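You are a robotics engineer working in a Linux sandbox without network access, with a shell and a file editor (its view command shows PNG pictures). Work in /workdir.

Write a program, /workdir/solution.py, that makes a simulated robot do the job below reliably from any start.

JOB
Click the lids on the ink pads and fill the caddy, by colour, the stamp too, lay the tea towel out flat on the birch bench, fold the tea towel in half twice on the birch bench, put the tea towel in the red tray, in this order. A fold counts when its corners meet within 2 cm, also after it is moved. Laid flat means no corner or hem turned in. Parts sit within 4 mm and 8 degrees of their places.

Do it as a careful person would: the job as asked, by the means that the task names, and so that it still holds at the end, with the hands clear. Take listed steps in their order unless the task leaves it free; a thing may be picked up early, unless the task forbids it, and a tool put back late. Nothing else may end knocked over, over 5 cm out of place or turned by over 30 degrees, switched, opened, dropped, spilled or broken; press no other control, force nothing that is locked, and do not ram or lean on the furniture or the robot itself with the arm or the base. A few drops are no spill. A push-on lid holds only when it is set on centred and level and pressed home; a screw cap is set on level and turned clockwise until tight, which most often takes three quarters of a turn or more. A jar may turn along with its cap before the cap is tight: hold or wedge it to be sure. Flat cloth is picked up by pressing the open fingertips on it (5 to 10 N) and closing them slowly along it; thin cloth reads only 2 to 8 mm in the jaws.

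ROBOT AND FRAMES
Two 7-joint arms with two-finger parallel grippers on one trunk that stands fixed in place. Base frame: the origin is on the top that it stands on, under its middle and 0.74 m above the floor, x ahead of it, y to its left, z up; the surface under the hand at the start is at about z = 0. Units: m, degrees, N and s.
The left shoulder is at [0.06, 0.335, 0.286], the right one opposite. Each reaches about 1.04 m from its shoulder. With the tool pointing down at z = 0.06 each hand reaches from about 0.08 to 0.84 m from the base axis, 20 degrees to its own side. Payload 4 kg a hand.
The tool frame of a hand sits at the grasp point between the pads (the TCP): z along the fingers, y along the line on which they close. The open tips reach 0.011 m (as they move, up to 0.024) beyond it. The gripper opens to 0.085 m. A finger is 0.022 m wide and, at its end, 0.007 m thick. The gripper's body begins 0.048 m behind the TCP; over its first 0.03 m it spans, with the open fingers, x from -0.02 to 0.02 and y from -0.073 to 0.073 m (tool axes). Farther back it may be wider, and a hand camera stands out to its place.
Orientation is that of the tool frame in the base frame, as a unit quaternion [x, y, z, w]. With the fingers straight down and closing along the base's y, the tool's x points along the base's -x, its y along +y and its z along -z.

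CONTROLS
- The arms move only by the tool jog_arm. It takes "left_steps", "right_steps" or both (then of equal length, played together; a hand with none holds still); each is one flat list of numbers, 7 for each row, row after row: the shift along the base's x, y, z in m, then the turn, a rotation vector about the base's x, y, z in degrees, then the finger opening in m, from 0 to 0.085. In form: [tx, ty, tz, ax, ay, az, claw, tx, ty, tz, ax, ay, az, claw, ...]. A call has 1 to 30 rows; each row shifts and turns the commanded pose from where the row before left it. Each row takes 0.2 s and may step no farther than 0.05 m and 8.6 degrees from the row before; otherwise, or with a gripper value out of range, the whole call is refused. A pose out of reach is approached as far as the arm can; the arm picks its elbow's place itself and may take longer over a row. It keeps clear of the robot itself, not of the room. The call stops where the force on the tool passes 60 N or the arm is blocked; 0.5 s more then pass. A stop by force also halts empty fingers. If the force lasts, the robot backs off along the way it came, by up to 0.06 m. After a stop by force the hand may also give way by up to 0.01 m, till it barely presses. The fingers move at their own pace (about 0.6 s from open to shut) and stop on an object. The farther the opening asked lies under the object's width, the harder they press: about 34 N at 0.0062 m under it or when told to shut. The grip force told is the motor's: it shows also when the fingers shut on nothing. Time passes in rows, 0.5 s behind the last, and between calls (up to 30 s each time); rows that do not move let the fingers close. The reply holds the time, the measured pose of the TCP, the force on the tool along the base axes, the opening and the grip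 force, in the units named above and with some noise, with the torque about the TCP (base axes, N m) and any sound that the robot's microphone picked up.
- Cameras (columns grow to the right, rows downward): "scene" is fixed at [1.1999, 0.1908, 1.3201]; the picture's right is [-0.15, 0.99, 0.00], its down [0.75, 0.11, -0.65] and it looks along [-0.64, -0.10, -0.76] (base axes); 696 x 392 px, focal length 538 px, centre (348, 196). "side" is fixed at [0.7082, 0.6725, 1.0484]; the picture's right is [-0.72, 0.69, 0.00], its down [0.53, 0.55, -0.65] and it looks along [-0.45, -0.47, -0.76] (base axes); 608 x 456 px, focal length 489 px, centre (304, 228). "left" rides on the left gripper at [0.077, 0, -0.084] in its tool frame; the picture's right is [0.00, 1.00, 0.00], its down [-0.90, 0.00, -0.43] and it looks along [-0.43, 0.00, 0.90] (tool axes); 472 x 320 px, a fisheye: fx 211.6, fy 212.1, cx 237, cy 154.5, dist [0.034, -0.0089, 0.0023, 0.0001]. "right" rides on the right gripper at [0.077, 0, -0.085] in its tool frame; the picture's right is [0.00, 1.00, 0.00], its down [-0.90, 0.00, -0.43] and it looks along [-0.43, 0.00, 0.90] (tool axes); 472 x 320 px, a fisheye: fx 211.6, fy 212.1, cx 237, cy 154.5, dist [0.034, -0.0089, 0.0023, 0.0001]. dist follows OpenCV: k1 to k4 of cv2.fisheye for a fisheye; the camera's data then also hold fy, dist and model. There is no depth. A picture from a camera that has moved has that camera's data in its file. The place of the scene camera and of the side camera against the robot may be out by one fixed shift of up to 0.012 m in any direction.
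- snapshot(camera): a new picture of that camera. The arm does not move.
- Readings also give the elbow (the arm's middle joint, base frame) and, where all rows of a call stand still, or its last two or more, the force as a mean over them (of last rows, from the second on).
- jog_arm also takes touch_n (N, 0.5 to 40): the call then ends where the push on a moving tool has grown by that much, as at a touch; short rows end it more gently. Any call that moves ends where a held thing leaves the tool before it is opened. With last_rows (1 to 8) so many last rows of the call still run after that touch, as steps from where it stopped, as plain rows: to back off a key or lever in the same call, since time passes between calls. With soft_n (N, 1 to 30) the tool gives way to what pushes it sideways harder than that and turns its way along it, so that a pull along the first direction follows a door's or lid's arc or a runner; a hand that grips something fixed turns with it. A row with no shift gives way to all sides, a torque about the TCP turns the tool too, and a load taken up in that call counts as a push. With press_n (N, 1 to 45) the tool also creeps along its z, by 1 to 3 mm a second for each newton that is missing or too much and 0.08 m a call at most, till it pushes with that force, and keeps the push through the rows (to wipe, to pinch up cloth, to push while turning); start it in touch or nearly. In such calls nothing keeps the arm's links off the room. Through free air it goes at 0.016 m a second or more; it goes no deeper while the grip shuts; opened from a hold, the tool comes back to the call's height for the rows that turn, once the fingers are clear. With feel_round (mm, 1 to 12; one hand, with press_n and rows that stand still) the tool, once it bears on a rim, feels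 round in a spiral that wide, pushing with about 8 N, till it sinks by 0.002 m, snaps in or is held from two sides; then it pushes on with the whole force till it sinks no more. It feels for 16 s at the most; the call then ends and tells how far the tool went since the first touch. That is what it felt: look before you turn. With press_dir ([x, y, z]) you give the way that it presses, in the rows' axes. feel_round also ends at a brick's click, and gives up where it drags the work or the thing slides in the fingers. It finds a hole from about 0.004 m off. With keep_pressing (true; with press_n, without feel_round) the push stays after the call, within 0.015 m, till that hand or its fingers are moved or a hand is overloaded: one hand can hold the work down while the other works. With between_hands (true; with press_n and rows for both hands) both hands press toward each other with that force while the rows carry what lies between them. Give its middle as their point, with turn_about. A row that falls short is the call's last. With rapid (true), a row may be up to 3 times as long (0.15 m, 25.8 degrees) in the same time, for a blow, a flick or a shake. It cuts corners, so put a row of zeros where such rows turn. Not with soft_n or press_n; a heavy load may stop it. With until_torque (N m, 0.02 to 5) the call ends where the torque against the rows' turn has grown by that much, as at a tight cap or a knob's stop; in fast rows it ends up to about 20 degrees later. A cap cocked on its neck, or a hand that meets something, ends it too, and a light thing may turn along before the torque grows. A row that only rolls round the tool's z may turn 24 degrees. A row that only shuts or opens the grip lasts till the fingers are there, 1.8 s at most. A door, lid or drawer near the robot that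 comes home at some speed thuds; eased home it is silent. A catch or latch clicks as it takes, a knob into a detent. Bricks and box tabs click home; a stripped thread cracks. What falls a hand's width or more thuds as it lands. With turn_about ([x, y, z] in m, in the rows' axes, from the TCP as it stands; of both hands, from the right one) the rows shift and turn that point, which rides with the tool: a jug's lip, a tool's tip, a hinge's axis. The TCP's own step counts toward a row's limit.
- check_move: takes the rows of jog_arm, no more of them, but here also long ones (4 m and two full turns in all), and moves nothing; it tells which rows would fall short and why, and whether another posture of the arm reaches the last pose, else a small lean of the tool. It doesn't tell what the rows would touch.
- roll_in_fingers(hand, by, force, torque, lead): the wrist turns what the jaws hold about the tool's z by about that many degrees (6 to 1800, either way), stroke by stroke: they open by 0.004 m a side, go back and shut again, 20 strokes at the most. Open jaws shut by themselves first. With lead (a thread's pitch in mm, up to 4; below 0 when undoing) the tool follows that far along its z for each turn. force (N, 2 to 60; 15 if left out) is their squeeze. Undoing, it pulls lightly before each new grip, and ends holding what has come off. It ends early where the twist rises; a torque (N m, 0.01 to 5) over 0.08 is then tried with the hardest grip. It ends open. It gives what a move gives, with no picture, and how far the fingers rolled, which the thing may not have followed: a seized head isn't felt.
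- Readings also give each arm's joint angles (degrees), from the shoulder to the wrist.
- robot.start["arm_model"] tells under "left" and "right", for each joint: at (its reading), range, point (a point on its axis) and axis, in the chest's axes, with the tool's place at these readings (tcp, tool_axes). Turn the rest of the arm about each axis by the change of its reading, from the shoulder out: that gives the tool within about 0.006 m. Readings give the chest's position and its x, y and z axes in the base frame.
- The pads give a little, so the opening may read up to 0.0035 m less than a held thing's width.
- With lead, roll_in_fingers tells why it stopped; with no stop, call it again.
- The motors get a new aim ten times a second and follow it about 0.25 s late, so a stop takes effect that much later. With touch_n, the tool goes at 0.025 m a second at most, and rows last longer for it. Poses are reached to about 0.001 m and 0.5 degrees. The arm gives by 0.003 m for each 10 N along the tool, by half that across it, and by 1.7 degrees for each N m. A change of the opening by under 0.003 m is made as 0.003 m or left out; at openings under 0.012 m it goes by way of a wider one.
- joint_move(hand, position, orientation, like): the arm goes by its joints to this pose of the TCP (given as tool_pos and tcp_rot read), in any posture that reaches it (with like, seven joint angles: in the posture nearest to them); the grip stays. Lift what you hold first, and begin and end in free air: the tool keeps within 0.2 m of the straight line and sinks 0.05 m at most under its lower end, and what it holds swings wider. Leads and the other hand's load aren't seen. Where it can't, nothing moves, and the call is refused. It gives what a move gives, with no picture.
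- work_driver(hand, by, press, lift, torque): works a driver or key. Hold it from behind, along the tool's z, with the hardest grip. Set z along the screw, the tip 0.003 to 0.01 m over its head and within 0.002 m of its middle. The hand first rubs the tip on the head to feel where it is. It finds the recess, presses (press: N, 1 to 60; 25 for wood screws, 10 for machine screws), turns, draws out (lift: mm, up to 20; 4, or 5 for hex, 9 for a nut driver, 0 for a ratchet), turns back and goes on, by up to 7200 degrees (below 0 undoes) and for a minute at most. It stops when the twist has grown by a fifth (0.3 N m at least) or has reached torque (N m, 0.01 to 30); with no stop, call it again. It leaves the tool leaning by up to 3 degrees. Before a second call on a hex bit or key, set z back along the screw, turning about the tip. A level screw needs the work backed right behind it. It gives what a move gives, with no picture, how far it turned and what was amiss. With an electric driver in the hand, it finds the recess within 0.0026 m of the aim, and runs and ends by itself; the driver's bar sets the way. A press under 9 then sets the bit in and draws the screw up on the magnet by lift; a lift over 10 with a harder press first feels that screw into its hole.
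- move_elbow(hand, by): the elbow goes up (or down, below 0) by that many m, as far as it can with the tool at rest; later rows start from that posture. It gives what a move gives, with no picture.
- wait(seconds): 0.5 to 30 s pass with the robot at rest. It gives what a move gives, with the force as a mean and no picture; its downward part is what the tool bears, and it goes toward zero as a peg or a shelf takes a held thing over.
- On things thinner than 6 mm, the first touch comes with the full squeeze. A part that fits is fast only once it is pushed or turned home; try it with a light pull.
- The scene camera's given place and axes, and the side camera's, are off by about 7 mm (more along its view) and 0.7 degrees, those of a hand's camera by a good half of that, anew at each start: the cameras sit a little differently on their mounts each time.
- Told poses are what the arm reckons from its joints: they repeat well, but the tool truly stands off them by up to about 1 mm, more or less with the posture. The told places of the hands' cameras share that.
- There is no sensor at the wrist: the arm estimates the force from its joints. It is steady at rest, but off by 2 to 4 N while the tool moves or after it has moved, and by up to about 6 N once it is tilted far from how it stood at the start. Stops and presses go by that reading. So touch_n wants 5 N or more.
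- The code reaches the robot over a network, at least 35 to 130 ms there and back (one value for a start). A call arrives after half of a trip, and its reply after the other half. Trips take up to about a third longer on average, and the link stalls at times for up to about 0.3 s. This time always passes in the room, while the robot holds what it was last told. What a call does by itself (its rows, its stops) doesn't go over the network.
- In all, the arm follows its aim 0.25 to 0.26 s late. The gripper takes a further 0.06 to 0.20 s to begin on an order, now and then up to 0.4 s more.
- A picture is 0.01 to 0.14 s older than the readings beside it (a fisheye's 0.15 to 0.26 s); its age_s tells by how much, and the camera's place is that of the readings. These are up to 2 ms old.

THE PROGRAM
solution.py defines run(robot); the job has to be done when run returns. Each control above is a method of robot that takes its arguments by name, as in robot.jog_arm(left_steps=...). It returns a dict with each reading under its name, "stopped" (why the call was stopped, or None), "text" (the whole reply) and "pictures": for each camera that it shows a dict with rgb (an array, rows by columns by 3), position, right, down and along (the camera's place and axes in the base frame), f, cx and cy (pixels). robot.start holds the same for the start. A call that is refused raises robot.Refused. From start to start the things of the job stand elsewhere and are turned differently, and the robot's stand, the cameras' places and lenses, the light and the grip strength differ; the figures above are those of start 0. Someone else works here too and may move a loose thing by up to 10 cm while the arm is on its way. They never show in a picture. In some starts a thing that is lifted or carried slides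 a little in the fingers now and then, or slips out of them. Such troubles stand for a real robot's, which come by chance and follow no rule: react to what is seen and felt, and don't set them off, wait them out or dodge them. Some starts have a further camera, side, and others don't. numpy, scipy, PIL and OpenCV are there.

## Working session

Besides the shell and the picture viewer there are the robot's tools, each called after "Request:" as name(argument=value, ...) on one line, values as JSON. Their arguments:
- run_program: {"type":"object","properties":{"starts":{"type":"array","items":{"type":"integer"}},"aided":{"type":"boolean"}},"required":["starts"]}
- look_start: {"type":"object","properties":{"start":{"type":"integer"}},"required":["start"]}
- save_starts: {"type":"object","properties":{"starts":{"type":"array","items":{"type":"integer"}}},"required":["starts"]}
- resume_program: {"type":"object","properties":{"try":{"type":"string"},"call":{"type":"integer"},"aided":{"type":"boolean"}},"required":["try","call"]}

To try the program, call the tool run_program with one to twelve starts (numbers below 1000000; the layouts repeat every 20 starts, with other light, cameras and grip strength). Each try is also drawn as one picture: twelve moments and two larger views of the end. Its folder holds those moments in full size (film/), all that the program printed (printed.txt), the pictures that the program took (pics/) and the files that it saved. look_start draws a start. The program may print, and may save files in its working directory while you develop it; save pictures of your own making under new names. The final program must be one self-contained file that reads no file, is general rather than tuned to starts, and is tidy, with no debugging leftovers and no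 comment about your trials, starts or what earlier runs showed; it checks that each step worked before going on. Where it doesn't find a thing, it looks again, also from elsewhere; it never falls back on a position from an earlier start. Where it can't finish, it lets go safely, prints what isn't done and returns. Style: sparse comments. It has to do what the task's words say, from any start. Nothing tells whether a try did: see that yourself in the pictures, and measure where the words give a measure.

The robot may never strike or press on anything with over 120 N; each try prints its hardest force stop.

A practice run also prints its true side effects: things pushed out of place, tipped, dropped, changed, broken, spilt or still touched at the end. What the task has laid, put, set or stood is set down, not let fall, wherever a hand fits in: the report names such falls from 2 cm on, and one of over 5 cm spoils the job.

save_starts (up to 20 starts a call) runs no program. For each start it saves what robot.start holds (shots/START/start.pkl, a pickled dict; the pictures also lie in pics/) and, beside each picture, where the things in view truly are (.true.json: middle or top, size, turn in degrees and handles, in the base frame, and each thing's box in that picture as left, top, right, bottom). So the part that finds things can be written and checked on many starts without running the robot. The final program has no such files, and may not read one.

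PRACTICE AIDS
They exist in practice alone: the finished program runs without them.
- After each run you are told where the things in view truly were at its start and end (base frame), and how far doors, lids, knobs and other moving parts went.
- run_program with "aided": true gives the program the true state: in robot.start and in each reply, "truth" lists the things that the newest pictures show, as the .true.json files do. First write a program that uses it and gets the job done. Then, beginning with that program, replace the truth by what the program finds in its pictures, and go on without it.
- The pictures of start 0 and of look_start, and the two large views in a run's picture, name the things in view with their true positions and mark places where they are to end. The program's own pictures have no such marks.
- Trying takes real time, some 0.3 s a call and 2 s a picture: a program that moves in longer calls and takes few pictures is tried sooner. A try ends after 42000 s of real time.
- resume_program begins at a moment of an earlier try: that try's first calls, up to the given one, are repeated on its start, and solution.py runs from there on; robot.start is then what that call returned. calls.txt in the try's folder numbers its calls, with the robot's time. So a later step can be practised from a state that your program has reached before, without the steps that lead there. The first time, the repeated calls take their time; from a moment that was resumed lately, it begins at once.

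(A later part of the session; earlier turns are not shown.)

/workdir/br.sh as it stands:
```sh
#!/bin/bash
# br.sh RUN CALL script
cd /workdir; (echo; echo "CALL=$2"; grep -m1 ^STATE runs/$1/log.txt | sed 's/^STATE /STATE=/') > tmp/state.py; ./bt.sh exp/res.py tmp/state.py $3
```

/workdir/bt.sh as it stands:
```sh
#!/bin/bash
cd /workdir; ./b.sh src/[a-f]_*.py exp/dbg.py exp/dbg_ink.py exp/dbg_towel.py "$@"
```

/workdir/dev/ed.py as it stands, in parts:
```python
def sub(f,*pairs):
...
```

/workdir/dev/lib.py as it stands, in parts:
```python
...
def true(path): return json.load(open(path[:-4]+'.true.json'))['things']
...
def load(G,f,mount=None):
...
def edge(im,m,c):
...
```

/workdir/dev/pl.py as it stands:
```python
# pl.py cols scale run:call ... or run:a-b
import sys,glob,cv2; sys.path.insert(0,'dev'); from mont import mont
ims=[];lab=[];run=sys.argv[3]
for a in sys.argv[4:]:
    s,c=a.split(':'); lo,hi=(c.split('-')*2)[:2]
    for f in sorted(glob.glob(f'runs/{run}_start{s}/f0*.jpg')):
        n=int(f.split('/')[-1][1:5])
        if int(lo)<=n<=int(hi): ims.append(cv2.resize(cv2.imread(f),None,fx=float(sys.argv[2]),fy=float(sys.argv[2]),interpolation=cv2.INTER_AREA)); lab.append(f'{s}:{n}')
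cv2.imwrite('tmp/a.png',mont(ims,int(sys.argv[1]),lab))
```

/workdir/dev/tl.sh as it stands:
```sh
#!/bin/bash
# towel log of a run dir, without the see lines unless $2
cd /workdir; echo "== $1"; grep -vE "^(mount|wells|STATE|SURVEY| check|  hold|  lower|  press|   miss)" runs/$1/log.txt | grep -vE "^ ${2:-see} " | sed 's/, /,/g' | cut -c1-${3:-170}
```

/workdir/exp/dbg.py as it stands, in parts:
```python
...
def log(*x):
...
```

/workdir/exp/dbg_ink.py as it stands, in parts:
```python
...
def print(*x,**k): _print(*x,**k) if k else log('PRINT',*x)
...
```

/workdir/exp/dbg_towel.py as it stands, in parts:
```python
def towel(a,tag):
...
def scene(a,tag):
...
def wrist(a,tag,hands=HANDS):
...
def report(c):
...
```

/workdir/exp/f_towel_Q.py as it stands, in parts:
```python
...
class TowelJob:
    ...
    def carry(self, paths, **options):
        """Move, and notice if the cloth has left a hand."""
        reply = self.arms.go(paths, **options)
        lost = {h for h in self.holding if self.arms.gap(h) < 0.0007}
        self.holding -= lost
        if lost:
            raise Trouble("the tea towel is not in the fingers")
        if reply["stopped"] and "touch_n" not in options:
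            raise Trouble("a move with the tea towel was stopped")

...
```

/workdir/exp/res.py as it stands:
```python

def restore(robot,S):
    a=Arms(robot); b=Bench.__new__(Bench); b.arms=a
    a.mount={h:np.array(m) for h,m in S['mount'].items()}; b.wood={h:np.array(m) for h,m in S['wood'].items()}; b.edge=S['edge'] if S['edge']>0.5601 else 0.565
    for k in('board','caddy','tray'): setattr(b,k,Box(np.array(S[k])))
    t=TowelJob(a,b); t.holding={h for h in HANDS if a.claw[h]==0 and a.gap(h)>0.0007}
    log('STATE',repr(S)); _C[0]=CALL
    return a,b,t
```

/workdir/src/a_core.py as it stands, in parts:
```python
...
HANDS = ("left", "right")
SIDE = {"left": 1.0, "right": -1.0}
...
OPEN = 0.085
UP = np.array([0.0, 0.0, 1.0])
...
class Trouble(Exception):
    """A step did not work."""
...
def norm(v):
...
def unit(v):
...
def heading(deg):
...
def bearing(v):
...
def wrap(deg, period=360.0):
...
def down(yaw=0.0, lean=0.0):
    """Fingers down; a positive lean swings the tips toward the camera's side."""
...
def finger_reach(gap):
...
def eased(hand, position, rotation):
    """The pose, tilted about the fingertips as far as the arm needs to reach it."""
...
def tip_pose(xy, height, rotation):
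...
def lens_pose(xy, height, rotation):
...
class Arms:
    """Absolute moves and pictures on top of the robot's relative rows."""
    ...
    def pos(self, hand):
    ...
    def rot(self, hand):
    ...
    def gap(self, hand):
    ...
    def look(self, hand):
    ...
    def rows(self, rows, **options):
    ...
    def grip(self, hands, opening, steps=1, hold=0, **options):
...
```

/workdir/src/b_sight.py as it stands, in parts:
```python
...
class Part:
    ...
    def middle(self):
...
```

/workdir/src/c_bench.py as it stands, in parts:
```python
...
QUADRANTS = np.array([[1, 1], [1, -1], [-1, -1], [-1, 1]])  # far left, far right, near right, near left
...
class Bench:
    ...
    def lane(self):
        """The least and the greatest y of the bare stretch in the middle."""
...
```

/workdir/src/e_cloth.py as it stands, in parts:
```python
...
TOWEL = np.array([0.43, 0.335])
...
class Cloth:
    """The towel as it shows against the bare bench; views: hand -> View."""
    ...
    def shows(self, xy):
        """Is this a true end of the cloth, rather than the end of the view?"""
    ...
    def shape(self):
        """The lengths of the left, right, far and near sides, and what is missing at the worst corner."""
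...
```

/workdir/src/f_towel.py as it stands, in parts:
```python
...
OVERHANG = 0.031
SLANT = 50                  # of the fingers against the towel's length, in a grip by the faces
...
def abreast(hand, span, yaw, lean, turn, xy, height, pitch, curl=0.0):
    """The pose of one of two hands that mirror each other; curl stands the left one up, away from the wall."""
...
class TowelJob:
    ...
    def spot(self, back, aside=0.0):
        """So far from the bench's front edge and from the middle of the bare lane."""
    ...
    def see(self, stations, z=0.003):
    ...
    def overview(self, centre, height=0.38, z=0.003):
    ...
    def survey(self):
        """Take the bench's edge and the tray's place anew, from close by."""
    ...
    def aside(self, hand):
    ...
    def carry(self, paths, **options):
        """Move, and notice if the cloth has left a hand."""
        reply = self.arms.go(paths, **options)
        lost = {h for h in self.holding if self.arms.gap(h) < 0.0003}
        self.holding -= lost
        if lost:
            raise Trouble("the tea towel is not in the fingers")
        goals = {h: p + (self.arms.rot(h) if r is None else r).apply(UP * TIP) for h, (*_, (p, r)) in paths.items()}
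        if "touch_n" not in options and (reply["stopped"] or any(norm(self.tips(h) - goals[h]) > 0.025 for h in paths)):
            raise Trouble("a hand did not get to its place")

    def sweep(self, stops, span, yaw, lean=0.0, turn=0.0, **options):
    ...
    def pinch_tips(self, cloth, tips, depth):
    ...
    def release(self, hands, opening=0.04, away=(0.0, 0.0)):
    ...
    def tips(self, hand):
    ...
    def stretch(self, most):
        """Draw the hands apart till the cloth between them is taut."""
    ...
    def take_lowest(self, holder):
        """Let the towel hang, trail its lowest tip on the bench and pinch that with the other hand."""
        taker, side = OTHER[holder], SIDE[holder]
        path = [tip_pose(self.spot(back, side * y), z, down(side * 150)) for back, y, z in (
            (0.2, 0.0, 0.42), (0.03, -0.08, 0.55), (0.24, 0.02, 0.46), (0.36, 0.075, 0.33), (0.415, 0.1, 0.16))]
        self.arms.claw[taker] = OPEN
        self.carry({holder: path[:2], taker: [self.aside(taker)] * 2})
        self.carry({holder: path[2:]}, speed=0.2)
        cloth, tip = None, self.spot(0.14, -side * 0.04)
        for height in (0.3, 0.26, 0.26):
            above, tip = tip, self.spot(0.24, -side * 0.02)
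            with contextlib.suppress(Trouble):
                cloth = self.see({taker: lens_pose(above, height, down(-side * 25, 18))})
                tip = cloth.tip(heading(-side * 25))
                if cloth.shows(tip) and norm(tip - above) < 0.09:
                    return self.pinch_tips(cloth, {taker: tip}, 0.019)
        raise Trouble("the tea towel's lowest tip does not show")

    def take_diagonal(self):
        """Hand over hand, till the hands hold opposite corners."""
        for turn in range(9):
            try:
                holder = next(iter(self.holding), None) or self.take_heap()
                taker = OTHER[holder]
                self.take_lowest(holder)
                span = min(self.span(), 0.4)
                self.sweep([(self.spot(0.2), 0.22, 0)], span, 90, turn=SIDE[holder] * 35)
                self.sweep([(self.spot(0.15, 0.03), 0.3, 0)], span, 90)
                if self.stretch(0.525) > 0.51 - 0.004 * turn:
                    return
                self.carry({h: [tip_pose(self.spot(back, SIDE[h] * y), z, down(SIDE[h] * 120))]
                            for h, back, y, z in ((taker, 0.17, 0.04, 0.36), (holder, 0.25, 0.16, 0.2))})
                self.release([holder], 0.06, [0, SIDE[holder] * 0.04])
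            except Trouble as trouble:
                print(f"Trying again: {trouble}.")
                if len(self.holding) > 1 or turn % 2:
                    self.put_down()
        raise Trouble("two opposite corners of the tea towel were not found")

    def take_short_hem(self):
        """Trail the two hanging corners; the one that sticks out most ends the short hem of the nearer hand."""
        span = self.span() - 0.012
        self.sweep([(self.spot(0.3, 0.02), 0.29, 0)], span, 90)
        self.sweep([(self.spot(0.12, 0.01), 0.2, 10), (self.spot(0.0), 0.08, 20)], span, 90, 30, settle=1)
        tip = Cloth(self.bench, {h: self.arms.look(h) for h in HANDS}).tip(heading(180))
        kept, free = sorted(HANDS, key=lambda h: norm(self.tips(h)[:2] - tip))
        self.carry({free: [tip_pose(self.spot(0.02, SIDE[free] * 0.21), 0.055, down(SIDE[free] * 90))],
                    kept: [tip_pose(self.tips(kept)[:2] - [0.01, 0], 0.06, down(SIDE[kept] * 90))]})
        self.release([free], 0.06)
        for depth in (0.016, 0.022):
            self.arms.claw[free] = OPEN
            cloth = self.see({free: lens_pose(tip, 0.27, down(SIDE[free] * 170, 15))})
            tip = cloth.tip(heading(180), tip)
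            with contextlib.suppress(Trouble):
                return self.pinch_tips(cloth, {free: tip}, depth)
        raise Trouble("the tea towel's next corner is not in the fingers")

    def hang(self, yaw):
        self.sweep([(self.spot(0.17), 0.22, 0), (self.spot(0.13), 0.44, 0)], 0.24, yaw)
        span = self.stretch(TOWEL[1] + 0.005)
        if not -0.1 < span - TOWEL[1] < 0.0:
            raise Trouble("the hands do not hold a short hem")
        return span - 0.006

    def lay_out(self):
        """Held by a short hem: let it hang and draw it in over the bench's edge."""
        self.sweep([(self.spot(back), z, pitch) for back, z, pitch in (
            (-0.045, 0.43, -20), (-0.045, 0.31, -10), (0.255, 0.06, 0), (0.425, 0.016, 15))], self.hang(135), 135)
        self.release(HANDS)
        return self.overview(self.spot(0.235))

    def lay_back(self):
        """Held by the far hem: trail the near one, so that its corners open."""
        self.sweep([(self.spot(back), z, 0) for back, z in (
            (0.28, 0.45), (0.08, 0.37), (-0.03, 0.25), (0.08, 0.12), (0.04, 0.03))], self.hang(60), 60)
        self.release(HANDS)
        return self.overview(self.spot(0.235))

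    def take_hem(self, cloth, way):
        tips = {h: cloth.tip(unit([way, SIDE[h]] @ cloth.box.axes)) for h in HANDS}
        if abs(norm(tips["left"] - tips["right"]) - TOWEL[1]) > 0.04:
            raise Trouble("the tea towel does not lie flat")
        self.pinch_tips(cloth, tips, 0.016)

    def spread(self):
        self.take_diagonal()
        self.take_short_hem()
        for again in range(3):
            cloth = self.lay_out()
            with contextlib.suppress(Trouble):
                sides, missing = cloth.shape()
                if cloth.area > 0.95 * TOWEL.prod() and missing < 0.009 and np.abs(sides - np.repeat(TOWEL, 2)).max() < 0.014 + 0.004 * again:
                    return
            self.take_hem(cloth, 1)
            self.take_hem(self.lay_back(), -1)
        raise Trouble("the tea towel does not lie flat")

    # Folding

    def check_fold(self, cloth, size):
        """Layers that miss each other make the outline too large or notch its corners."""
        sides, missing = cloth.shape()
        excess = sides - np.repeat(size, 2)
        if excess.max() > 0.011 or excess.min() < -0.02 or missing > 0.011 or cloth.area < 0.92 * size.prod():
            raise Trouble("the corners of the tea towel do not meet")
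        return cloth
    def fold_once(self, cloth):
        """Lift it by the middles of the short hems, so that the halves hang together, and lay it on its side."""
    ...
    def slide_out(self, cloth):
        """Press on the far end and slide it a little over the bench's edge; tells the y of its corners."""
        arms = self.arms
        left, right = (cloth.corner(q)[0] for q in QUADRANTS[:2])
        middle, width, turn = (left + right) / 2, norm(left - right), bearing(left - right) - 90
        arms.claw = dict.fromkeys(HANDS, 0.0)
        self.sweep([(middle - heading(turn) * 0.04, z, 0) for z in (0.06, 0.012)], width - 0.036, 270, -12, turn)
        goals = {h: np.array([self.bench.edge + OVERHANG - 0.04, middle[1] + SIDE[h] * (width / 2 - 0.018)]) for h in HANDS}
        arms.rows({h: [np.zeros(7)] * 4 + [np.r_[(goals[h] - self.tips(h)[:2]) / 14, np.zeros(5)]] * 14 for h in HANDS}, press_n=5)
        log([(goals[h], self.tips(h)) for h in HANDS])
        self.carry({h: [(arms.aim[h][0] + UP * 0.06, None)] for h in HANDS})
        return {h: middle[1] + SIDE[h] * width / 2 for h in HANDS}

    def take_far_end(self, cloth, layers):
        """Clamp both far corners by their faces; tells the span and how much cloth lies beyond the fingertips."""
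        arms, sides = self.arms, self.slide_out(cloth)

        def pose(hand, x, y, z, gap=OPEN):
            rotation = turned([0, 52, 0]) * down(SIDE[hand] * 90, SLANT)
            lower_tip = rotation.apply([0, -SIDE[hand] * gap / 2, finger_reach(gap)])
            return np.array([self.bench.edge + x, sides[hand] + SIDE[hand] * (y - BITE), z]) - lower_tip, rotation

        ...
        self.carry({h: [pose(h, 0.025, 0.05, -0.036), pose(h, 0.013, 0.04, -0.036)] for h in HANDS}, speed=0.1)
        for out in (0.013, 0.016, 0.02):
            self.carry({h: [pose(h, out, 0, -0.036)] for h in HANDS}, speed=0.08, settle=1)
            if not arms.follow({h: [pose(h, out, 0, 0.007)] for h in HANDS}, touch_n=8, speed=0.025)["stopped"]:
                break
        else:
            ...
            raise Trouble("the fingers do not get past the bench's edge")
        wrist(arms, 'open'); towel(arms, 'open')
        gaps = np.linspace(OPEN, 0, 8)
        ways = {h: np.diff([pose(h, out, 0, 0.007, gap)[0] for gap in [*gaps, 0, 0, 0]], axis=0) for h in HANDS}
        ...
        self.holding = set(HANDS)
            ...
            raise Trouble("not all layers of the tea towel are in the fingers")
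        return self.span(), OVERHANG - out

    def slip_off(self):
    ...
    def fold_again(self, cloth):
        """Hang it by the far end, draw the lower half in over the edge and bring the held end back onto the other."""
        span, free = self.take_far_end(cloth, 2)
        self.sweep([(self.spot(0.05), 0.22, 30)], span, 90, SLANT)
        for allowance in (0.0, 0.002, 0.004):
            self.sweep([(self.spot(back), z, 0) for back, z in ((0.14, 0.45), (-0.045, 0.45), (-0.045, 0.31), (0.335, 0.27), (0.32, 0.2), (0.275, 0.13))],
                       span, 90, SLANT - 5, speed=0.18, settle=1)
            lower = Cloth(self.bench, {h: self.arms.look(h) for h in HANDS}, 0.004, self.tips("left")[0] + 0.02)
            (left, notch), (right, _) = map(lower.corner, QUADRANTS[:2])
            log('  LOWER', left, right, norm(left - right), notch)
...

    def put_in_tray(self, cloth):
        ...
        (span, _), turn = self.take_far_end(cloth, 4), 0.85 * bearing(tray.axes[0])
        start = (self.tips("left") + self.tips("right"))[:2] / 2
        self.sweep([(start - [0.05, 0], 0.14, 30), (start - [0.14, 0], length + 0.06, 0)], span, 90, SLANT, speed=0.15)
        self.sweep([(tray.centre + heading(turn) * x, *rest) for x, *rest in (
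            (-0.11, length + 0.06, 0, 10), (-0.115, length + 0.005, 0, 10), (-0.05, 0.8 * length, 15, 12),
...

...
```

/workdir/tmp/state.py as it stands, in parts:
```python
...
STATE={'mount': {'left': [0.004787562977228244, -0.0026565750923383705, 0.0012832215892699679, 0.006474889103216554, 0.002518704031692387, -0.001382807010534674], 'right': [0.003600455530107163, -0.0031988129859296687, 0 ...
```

```bash
cd /workdir; python3 - <<'E'
import json,glob,numpy as np
for s in range(20):
    fs=glob.glob(f'shots/{s}/**/*scene*.true.json',recursive=True)
    T=json.load(open(fs[0])); T=T['things'] if isinstance(T,dict) and 'things' in T else T
    o={}
    for t in T:
        if t['name'] in('red tray','ink board','birch bench'):
            c=np.array(t['centre'][:2]); a=np.radians(t['yaw']); h=np.array(t['size'][:2])/2
            R=np.array([[np.cos(a),np.sin(a)],[-np.sin(a),np.cos(a)]])
            P=c+(np.array([[1,1],[1,-1],[-1,-1],[-1,1]])*h)@R
            if t['name']=='birch bench': o['e']=round(P[:,0].max()*1000)
            elif t['name']=='red tray': Q=P[np.argsort(P[:,1])[:2]]; o['t']=((Q[np.argsort(Q[:,0])]*1000).round().astype(int).tolist(),round(P[:,0].max()*1000))
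            else: o['b']=(round(P[:,0].max()*1000),round(P[:,1].max()*1000))
    print(s,o['e'],o['b'],o['t'])
E
```

```text
Traceback (most recent call last):
  File "<stdin>", line 8, in <module>
KeyError: 'centre'
```

```bash
cd /workdir && python3 - <<'E'
import json,glob,numpy as np
for s in range(20):
    fs=glob.glob(f'shots/{s}/**/*scene*.true.json',recursive=True)
    T=json.load(open(fs[0])); T=T['things'] if isinstance(T,dict) and 'things' in T else T
    o={}
    for t in T:
        if t['name'] in('red tray','ink board','birch bench'):
            c=np.array((t.get('centre') or t['top'])[:2]); a=np.radians(t['yaw']); h=np.array(t['size'][:2])/2
            R=np.array([[np.cos(a),np.sin(a)],[-np.sin(a),np.cos(a)]])
            P=c+(np.array([[1,1],[1,-1],[-1,-1],[-1,1]])*h)@R
            if t['name']=='birch bench': o['e']=round(P[:,0].max()*1000)
            elif t['name']=='red tray': Q=P[np.argsort(P[:,1])[:2]]; o['t']=((Q[np.argsort(Q[:,0])]*1000).round().astype(int).tolist(),round(P[:,0].max()*1000))
            else: o['b']=(round(P[:,0].max()*1000),round(P[:,1].max()*1000))
    print(s,o['e'],o['b'],o['t'])
E
```

```text
0 555 (525, -205) ([[145, 272], [422, 228]], 457)
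1 555 (525, -205) ([[240, 222], [520, 208]], 532)
2 555 (525, -205) ([[253, 224], [528, 273]], 528)
3 555 (525, -205) ([[232, 229], [504, 297]], 504)
4 555 (525, -255) ([[221, 179], [500, 154]], 519)
5 555 (525, -205) ([[180, 224], [459, 199]], 478)
6 555 (525, -205) ([[200, 185], [466, 272]], 466)
7 555 (525, -205) ([[206, 338], [479, 275]], 530)
8 555 (525, -205) ([[265, 220], [538, 279]], 538)
9 555 (525, -205) ([[246, 278], [526, 297]], 526)
10 555 (525, -205) ([[153, 289], [409, 175]], 501)
11 555 (525, -205) ([[202, 280], [480, 251]], 504)
12 555 (525, -205) ([[266, 273], [546, 287]], 546)
13 555 (525, -205) ([[255, 230], [533, 259]], 533)
14 555 (525, -205) ([[165, 293], [437, 225]], 491)
15 555 (525, -205) ([[280, 180], [528, 311]], 528)
16 555 (525, -205) ([[233, 206], [511, 235]], 511)
17 555 (525, -205) ([[197, 235], [474, 191]], 509)
18 555 (525, -205) ([[216, 251], [496, 270]], 496)
19 555 (525, -205) ([[181, 263], [449, 181]], 515)
```

```bash
cd /workdir && cp src/f_towel.py exp/f_towel_049.py && python3 - <<'E'
import sys; sys.path.insert(0,'dev'); from ed import sub
sub('src/f_towel.py',
(('        path = [tip_pose(self.spot(back, side * y), z, down(side * 150))','    def take_diagonal'),
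'''        path = [tip_pose(self.spot(back, side * y), z, down(side * 150)) for back, y, z in (
            (0.2, 0.0, 0.4), (0.055, -0.07, 0.545), (0.27, 0.03, 0.33), (0.415, 0.1, 0.16))]
        self.arms.claw[taker] = OPEN
        self.carry({holder: path[:2], taker: [self.aside(taker)] * 2})
        self.carry({holder: path[2:]}, speed=0.2)
        tip = self.spot(0.13, -side * 0.04)
        for height in (0.3, 0.26, 0.26):
            above = np.array([max(tip[0], self.spot(0.17)[0]), tip[1]])
            cloth = self.see({taker: lens_pose(above, height, down(-side * 25, 18))})
            tip = cloth.tip(heading(-side * 25))
            if cloth.shows(tip) and norm(tip - above) < 0.1:
                break
        if norm(tip - self.tips(holder)[:2]) < 0.16:
            raise Trouble("the tea towel's lowest tip does not show")
        self.pinch_tips(cloth, {taker: tip}, 0.019)

'''),
('> 0.51 - 0.004 * turn','> 0.5 - 0.006 * turn'),
(('        self.sweep([(self.spot(0.3, 0.02), 0.29, 0)], span, 90)','        self.release([free], 0.06)'),
'''        self.sweep([(self.spot(0.35), 0.27, 0)], span, 90)
        self.sweep([(self.spot(0.16), 0.11, 10), (self.spot(0.065), 0.075, 20)], span, 90, 30, settle=1)
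        tip = Cloth(self.bench, {h: self.arms.look(h) for h in HANDS}).tip(heading(180))
        kept, free = sorted(HANDS, key=lambda h: norm(self.tips(h)[:2] - tip))
        self.carry({free: [tip_pose(self.spot(0.08, SIDE[free] * 0.2), 0.05, down(SIDE[free] * 90))],
                    kept: [tip_pose(self.tips(kept)[:2] - [0.01, 0], 0.06, down(SIDE[kept] * 90))]})
'''),
(('    def hang(self, yaw):','    # Folding'),
'''    def lay_out(self):
        """Held by a short hem: let it hang and draw it in over the bench's edge."""
        self.sweep([(self.spot(0.17), 0.22, 0), (self.spot(0.13), 0.44, 0)], 0.22, 135)
        span = self.stretch(TOWEL[1] + 0.005)
        if not -0.11 < span - TOWEL[1] < 0.0:
            raise Trouble("the hands do not hold a short hem")
        self.sweep([(self.spot(back), z, pitch) for back, z, pitch in (
            (-0.045, 0.43, -20), (-0.045, 0.31, -10), (0.255, 0.06, 0), (0.43, 0.016, 15))], span - 0.006, 135)
        self.release(HANDS)
        return self.overview(self.spot(0.235))

    def hang_over_edge(self, span):
        self.sweep([(self.spot(back), z, pitch) for back, z, pitch in (
            (0.05, 0.22, 30), (0.14, 0.45, 0), (-0.045, 0.45, 0), (-0.045, 0.31, 0))], span, 90, SLANT - 5, speed=0.18)

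    def turn_over(self, cloth):
        """Pinched corners stay creased: lay it out again by the faces of its far corners, and stroke those flat."""
        span, _ = self.take_far_end(cloth, 1)
        self.hang_over_edge(span)
        self.carry({h: [abreast(h, span, 70, 25, 0, self.spot(0.255), 0.07, 0), abreast(h, span, 45, 0, 0, self.spot(0.41), 0.02, 15)]
                    for h in HANDS})
        self.arms.grip(HANDS, 0.02)
        self.holding = set()
        self.carry({h: [abreast(h, span + wider, 45, 0, 0, self.spot(back), z, 15) for back, wider, z in (
            (0.42, 0.02, 0.007), (0.442, 0.07, 0.007), (0.43, 0.07, 0.07))] for h in HANDS}, speed=0.08)
        return self.overview(self.spot(0.235))

    def spread(self):
        self.take_diagonal()
        self.take_short_hem()
        cloth = self.lay_out()
        for again in range(4):
            cloth = self.turn_over(cloth)
            sides, missing = cloth.shape()
            if cloth.area > 0.96 * TOWEL.prod() and max(missing, np.abs(sides - np.repeat(TOWEL, 2)).max() - 0.008) < 0.006 + 0.002 * again:
                return
        raise Trouble("the tea towel does not lie flat")

'''),
(('        arms.claw = dict.fromkeys(HANDS, 0.0)\n        self.sweep([(middle - heading','    def take_far_end'),
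'''        if width < 0.14 or abs(turn) > 35 or middle[0] < self.bench.edge - 0.22:
            raise Trouble("the tea towel's far end does not face the bench's edge")
        low, high = self.bench.lane()
        span = width - 2 * max(0.018, low + 0.018 - right[1], left[1] - high + 0.03)
        goal = np.array([self.bench.edge + OVERHANG - 0.04, min(middle[1], high - 0.04 - width / 2)])
        arms.claw = dict.fromkeys(HANDS, 0.0)
        self.sweep([(middle - heading(turn) * 0.04, z, 0) for z in (0.06, 0.012)], span, 270, -12, turn)
        steps = {h: (goal + [0, SIDE[h] * span / 2] - self.tips(h)[:2]) / 14 for h in HANDS}
        arms.rows({h: [np.zeros(7)] * 4 + [np.r_[steps[h], np.zeros(5)]] * 14 for h in HANDS}, press_n=5)
        self.carry({h: [(arms.aim[h][0] + UP * 0.06, None)] for h in HANDS})
        return {h: goal[1] + SIDE[h] * width / 2 for h in HANDS}

'''),
("        wrist(arms, 'open'); towel(arms, 'open')\n",""),
(('        self.sweep([(self.spot(0.05), 0.22, 30)], span, 90, SLANT)\n        for allowance','            lower = Cloth'),
'''        for allowance in (0.0, 0.002, 0.004):
            self.hang_over_edge(span)
            self.sweep([(self.spot(back), z, 0) for back, z in ((0.335, 0.27), (0.32, 0.2), (0.275, 0.13))],
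                       span, 90, SLANT - 5, speed=0.18, settle=1)
'''))
E
cat dev/ed.py; sed -n '/def fold_again/,/def put_in_tray/p' src/f_towel.py
```

```text
def sub(f,*pairs):
    s=open(f).read()
    for a,b in pairs:
        if isinstance(a,tuple): i=s.index(a[0]); a=s[i:s.index(a[1],i) if a[1] else None]
        assert a in s,a
        s=s.replace(a,b)
    open(f,'w').write(s)
    def fold_again(self, cloth):
        """Hang it by the far end, draw the lower half in over the edge and bring the held end back onto the other."""
        span, free = self.take_far_end(cloth, 2)
        for allowance in (0.0, 0.002, 0.004):
            self.hang_over_edge(span)
            self.sweep([(self.spot(back), z, 0) for back, z in ((0.335, 0.27), (0.32, 0.2), (0.275, 0.13))],
                       span, 90, SLANT - 5, speed=0.18, settle=1)
            lower = Cloth(self.bench, {h: self.arms.look(h) for h in HANDS}, 0.004, self.tips("left")[0] + 0.02)
            (left, notch), (right, _) = map(lower.corner, QUADRANTS[:2])
            log('  LOWER', left, right, norm(left - right), notch)
            if abs(norm(left - right) - TOWEL[1] / 2) < 0.006 + allowance and notch < 0.006 + allowance and left[0] < self.bench.edge - 0.015:
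                break
        else:
            raise Trouble("the layers of the tea towel have shifted")
        turn = bearing(left - right) - 90
        goal = (left + right) / 2 - heading(turn) * (free + 0.003)
        self.sweep([(goal - heading(turn) * 0.03, 0.07, 35), (goal, 0.026, 45)], span, 90, SLANT, turn, speed=0.08)
        self.slip_off()
        return self.check_fold(self.overview(goal - [0.07, 0], 0.28, 0.006), TOWEL / 2)

    def put_in_tray(self, cloth):
```

```bash
cd /workdir && python3 - <<'E'
import sys; sys.path.insert(0,'dev'); from ed import sub
sub('src/f_towel.py',
('< 0.0003}','< 0.0007}'),
('''        self.sweep([(self.spot(back), z, pitch) for back, z, pitch in (
            (0.05, 0.22, 30), (0.14, 0.45, 0), (-0.045, 0.45, 0), (-0.045, 0.31, 0))], span, 90, SLANT - 5, speed=0.18)
''','''        self.sweep([(self.spot(back), z, 0) for back, z in ((0.14, 0.45), (-0.045, 0.45), (-0.045, 0.31))], span, 90, SLANT - 5, speed=0.18)
'''),
('''        return self.span(), OVERHANG - out
''','''        span, start = self.span(), (self.tips("left") + self.tips("right"))[:2] / 2
        self.sweep([(start - [0.05, 0], 0.14, 30), (start - [0.1, 0], 0.27, 10)], span, 90, SLANT, speed=0.15)
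        return span, OVERHANG - out
'''),
(('''        start = (self.tips("left") + self.tips("right"))[:2] / 2
        self.sweep([(start - [0.05, 0], 0.14, 30), (start - [0.14''','''        self.sweep([(tray.centre'''),''))
E
cat > exp/r_ff.py <<'E'

def run(robot):
    a,b,t=restore(robot,STATE)
    try:
        t.survey()
        c=t.overview(t.spot(0.235))
        for i in range(2): c=report(t.turn_over(c)); log('SIDES',c.shape())
        t.put_in_tray(t.fold_again(t.fold_once(c))); towel(a,'end')
    except Trouble as e: log('TROUBLE',e); scene(a,'trouble')
E
./br.sh 047_start1 323 exp/r_ff.py
```

```text
(no output)
```

Request:
resume_program(try="047_start1", call=323, aided=true)

```text
start 1: the program ran to its end; ended at 632 s after 53 calls; force stops 0; side effects: none; picture: runs/051_start1/film.png
truly, at the start (base frame, m): round ink pad middle [0.352, -0.387, 0.02], turned 90.0 degrees; round ink pad middle [0.418, -0.243, 0.02], turned 90.0 degrees; round ink pad middle [0.477, -0.273, 0.02], turned -159.0 degrees; round ink pad middle [0.36, -0.199, 0.019], turned -11.0 degrees; star stamp middle [0.418, -0.315, 0.031], turned 90.0 degrees; ink pad lid middle [0.478, -0.195, 0.012], turned -179.0 degrees; ink pad lid middle [0.419, -0.434, 0.012], turned 88.0 degrees; ink pad lid middle [0.352, -0.315, 0.014], turned -90.0 degrees; ink pad lid middle [0.504, -0.419, 0.014], turned -65.0 degrees; tea towel middle [0.296, 0.057, 0.016], its own corners [[0.386, 0.12, 0.001], [0.315, 0.056, 0.001], [0.2, 0.095, 0.002], [0.343, -0.049, 0.001]], 24% lying open; birch bench top [0.165, 0.03, 0.0], turned 90.0 degrees; towel tray top [0.386, 0.328, 0.004], turned 87.0 degrees; ink board middle [0.36, -0.315, 0.003], turned 90.0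 degrees; ink caddy middle [0.258, -0.315, 0.013], turned 90.0 degrees; red tray middle [0.386, 0.328, 0.018], turned 87.0 degrees
truly, at the end (base frame, m): round ink pad middle [0.285, -0.348, 0.026], turned 100.0 degrees; round ink pad middle [0.285, -0.283, 0.026], turned 120.0 degrees; round ink pad middle [0.23, -0.38, 0.026], turned -85.0 degrees; round ink pad middle [0.23, -0.248, 0.026], turned 38.0 degrees; star stamp middle [0.23, -0.314, 0.037], turned 93.0 degrees; ink pad lid middle [0.285, -0.348, 0.04], turned -109.0 degrees; ink pad lid middle [0.285, -0.283, 0.04], turned 177.0 degrees; ink pad lid middle [0.23, -0.38, 0.04], turned -31.0 degrees; ink pad lid middle [0.23, -0.248, 0.04], turned -11.0 degrees; tea towel middle [0.318, -0.029, 0.003], its own corners [[0.096, 0.044, 0.001], [0.115, 0.043, 0.003], [0.538, 0.049, 0.001], [0.533, 0.041, 0.001]], 52% lying open; birch bench top [0.165, 0.03, 0.0], turned 90.0 degrees; towel tray top [0.386, 0.328, 0.004], turned 87.0 degrees; ink caddy middle [0.257, -0.315, 0.013], turned 90.0 degrees; ink board middle [0.36, -0.315, 0.003], turned 90.0 degrees; red tray middle [0.386, 0.328, 0.018], turned 87.0 degrees
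```

```bash
cd /workdir; dev/tl.sh 051_start1 xx 200; python3 dev/pl.py 4 0.75 051 1:332-400
```

```text
== 051_start1
EDGE 0.5637 tray [0.3874 0.3276] [0.14   0.1146]
 see c 331 t 510.4 [[111,-146,20],[116,144,8],[528,185,1],[531,-145,8]] 0.94 0.024
 elbow 333 r 0.023 [ 0.3  -0.14  0.58] [ 0.32 -0.21  0.6 ] 1.5
[(0.0029,array([0.5769,0.134 ,0.0082]),array([0.9,0.7,2.7])),(0.0016,array([ 0.5769,-0.1526, 0.0067]),array([1.3,2.3,2.6]))]
 see c 348 t 559.5 [[526,-147,1],[519,177,10],[116,191,17],[95,-107,1]] 0.96 0.021
SHAPE area 0.983 [441. 336.] [([532.0,186.0],10),([530.0,-149.0],6),([98.0,-111.0],2),([91.0,198.0],17)]
SIDES (array([0.4409,0.4339,0.3355,0.3093]),0.017122404491013446)
[(0.0024,array([0.576 ,0.1349,0.0084]),array([-0.5, 0.9, 2.1])),(0.0016,array([ 0.5767,-0.1533, 0.0072]),array([1.3,1.2,2.1]))]
 see c 364 t 607.4 [[103,-174,4],[111,141,1],[531,173,1],[537,-153,4]] 0.99 0.009
SHAPE area 1.010 [445. 339.] [([536.0,174.0],6),([538.0,-153.0],-1),([105.0,-179.0],3),([98.0,153.0],8)]
SIDES (array([0.4384,0.4339,0.3266,0.3322]),0.008159577846692955)
 pinch c 368 [('l',[117.0,-12.0],-177,45,0.0024),('r',[522.0,10.0],3,45,0.0024)]
   tips [[116.0,-99.0,9.0],[520.0,-101.0,8.0]]
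 see c 375 t 631.5 [[96,44,1],[115,43,3],[538,49,1],[533,41,1]] 0.52 0.017
SHAPE area 0.518 [449. 172.] [([540.0,50.0],5),([541.0,-112.0],-2),([96.0,-114.0],-3),([96.0,50.0],6)]
  SIDES [14.7 15.  -5.8 -3.3] 6.1 1.036
TROUBLE the corners of the tea towel do not meet
 trouble c 376 t 631.5 [[96,44,1],[115,43,3],[538,49,1],[533,41,1]] 0.52 0.017
```

View /workdir/tmp/a.png

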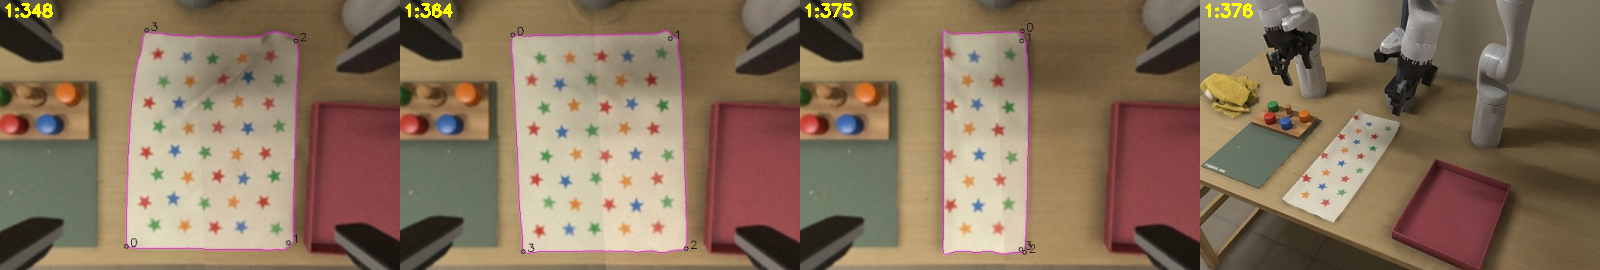

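```bash
cd /workdir && cat > exp/r_ff.py <<'E'

_follow=Arms.follow; TR=[0]
def _fol(s,p,**o):
    r=_follow(s,p,**o)
    if TR[0]: scene(s,'sub'); log('     ',[np.round((s.pos(h)+s.rot(h).apply([0,-SIDE[h]*s.gap(h)/2,finger_reach(s.gap(h))]))*1000).tolist() for h in HANDS])
    return r
Arms.follow=_fol
def smooth(self, cloth, quadrants):
    paths = {}
    for hand, quadrant in zip(HANDS, quadrants):
        corner, outward = cloth.corner(quadrant)[0], unit(quadrant @ cloth.box.axes)
        paths[hand] = []
        for along, z in ((-0.055, 0.04), (-0.05, 0.004), (0.008, 0.0035), (0.008, 0.04)):
            spot = corner + outward * along
            yaw = min((bearing(outward) + k for k in (0, 90, 180, 270)), key=lambda y: abs(wrap(y - SIDE[hand] * 120)))
            _, rotation = eased(hand, *tip_pose(spot, z, down(yaw)))
            paths[hand].append(tip_pose(spot, z + np.abs(rotation.as_matrix()[2, :2]) @ [0.011, 0.007], rotation))
    self.arms.claw = dict.fromkeys(HANDS, 0.0)
    self.carry({h: p[:1] for h, p in paths.items()})
    self.carry({h: p[1:] for h, p in paths.items()}, speed=0.06)
def run(robot):
    a,b,t=restore(robot,STATE)
    try:
        t.survey()
        c=t.overview(t.spot(0.235))
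        so=t.slide_out
        def slide(c):
            r=so(c); log('sides',r); scene(a,'slid'); TR[0]=1; return r
        t.slide_out=slide
        ho=t.hang_over_edge
        def hang(s): TR[0]=0; ho(s)
        t.hang_over_edge=hang
        c=report(t.turn_over(c))
        smooth(t,c,QUADRANTS[:2]); scene(a,'far'); smooth(t,c,QUADRANTS[[3,2]]); c=report(t.overview(t.spot(0.235)))
    except Trouble as e: log('TROUBLE',e); scene(a,'trouble')
E
./br.sh 047_start1 323 exp/r_ff.py
```

```text
(no output)
```

Request:
resume_program(try="047_start1", call=323, aided=true)

```text
start 1: the program ran to its end; ended at 574 s after 39 calls; force stops 0; side effects: none; picture: runs/052_start1/film.png
truly, at the start (base frame, m): round ink pad middle [0.352, -0.387, 0.02], turned 90.0 degrees; round ink pad middle [0.418, -0.243, 0.02], turned 90.0 degrees; round ink pad middle [0.477, -0.273, 0.02], turned -159.0 degrees; round ink pad middle [0.36, -0.199, 0.019], turned -11.0 degrees; star stamp middle [0.418, -0.315, 0.031], turned 90.0 degrees; ink pad lid middle [0.478, -0.195, 0.012], turned -179.0 degrees; ink pad lid middle [0.419, -0.434, 0.012], turned 88.0 degrees; ink pad lid middle [0.352, -0.315, 0.014], turned -90.0 degrees; ink pad lid middle [0.504, -0.419, 0.014], turned -65.0 degrees; tea towel middle [0.296, 0.057, 0.016], its own corners [[0.386, 0.12, 0.001], [0.315, 0.056, 0.001], [0.2, 0.095, 0.002], [0.343, -0.049, 0.001]], 24% lying open; birch bench top [0.165, 0.03, 0.0], turned 90.0 degrees; towel tray top [0.386, 0.328, 0.004], turned 87.0 degrees; ink board middle [0.36, -0.315, 0.003], turned 90.0 degrees; ink caddy middle [0.258, -0.315, 0.013], turned 90.0 degrees; red tray middle [0.386, 0.328, 0.018], turned 87.0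 degrees
truly, at the end (base frame, m): round ink pad middle [0.285, -0.348, 0.026], turned 100.0 degrees; round ink pad middle [0.285, -0.283, 0.026], turned 120.0 degrees; round ink pad middle [0.23, -0.38, 0.026], turned -85.0 degrees; round ink pad middle [0.23, -0.248, 0.026], turned 38.0 degrees; star stamp middle [0.23, -0.314, 0.037], turned 93.0 degrees; ink pad lid middle [0.285, -0.348, 0.04], turned -109.0 degrees; ink pad lid middle [0.285, -0.283, 0.04], turned 177.0 degrees; ink pad lid middle [0.23, -0.38, 0.04], turned -31.0 degrees; ink pad lid middle [0.23, -0.248, 0.04], turned -11.0 degrees; tea towel middle [0.32, -0.007, 0.001], its own corners [[0.543, -0.164, 0.001], [0.525, 0.166, 0.01], [0.099, 0.147, 0.013], [0.109, -0.179, 0.001]], 100% lying open; birch bench top [0.165, 0.03, 0.0], turned 90.0 degrees; towel tray top [0.386, 0.328, 0.004], turned 87.0 degrees; ink caddy middle [0.257, -0.315, 0.013], turned 90.0 degrees; ink board middle [0.36, -0.315, 0.003], turned 90.0 degrees; red tray middle [0.386, 0.328, 0.018], turned 87.0 degrees
```

```bash
cd /workdir; dev/tl.sh 052_start1 xx 200
```

```text
== 052_start1
EDGE 0.5635 tray [0.3866 0.328 ] [0.1404 0.1145]
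 see c 331 t 511.8 [[111,-146,20],[116,144,8],[528,185,1],[531,-145,8]] 0.94 0.024
 elbow 333 r 0.022 [ 0.3  -0.15  0.58] [ 0.31 -0.2   0.6 ] 1.4
sides {'left': np.float64(0.15854014311839632),'right': np.float64(-0.17668489162813433)}
 slid c 336 t 524.7 [[161,-171,11],[163,146,1],[574,157,-23],[590,-168,-8]] 0.94 0.014
 sub c 338 t 529.7 [[161,-171,11],[163,146,1],[574,157,-23],[590,-168,-8]] 0.94 0.014
      [[590.0,185.0,47.0],[592.0,-204.0,46.0]]
 sub c 340 t 532.1 [[161,-171,11],[163,146,1],[574,157,-23],[590,-168,-8]] 0.94 0.014
      [[576.0,175.0,-39.0],[577.0,-195.0,-40.0]]
 sub c 342 t 533.5 [[161,-171,11],[163,146,1],[574,157,-23],[590,-168,-8]] 0.94 0.014
      [[576.0,134.0,-35.0],[576.0,-152.0,-36.0]]
 sub c 344 t 536.0 [[161,-171,11],[163,146,1],[567,155,5],[578,-158,26]] 0.95 0.026
      [[577.0,135.0,7.0],[577.0,-153.0,7.0]]
[(0.0016,array([0.578 ,0.1349,0.0072]),array([ 3.7,-0.3, 0.4])),(0.0016,array([ 0.5767,-0.153 , 0.0081]),array([1.6,2.3,3.1]))]
 sub c 347 t 542.5 [[230,-172,11],[234,140,1],[473,153,254],[479,-159,280]] 0.6 0.28
      [[476.0,134.0,269.0],[478.0,-154.0,269.0]]
 see c 354 t 557.0 [[543,-164,1],[518,158,10],[101,147,13],[109,-179,1]] 0.99 0.013
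SHAPE area 1.016 [440. 339.] [([532.0,168.0],12),([548.0,-166.0],6),([110.0,-187.0],6),([94.0,147.0],-1)]
 far c 357 t 564.0 [[543,-164,1],[525,166,10],[101,147,13],[109,-179,1]] 1.0 0.013
 see c 362 t 573.6 [[543,-164,1],[525,166,10],[99,147,13],[109,-179,1]] 1.0 0.013
SHAPE area 1.015 [441. 338.] [([531.0,169.0],5),([548.0,-166.0],6),([110.0,-186.0],6),([93.0,145.0],0)]
```

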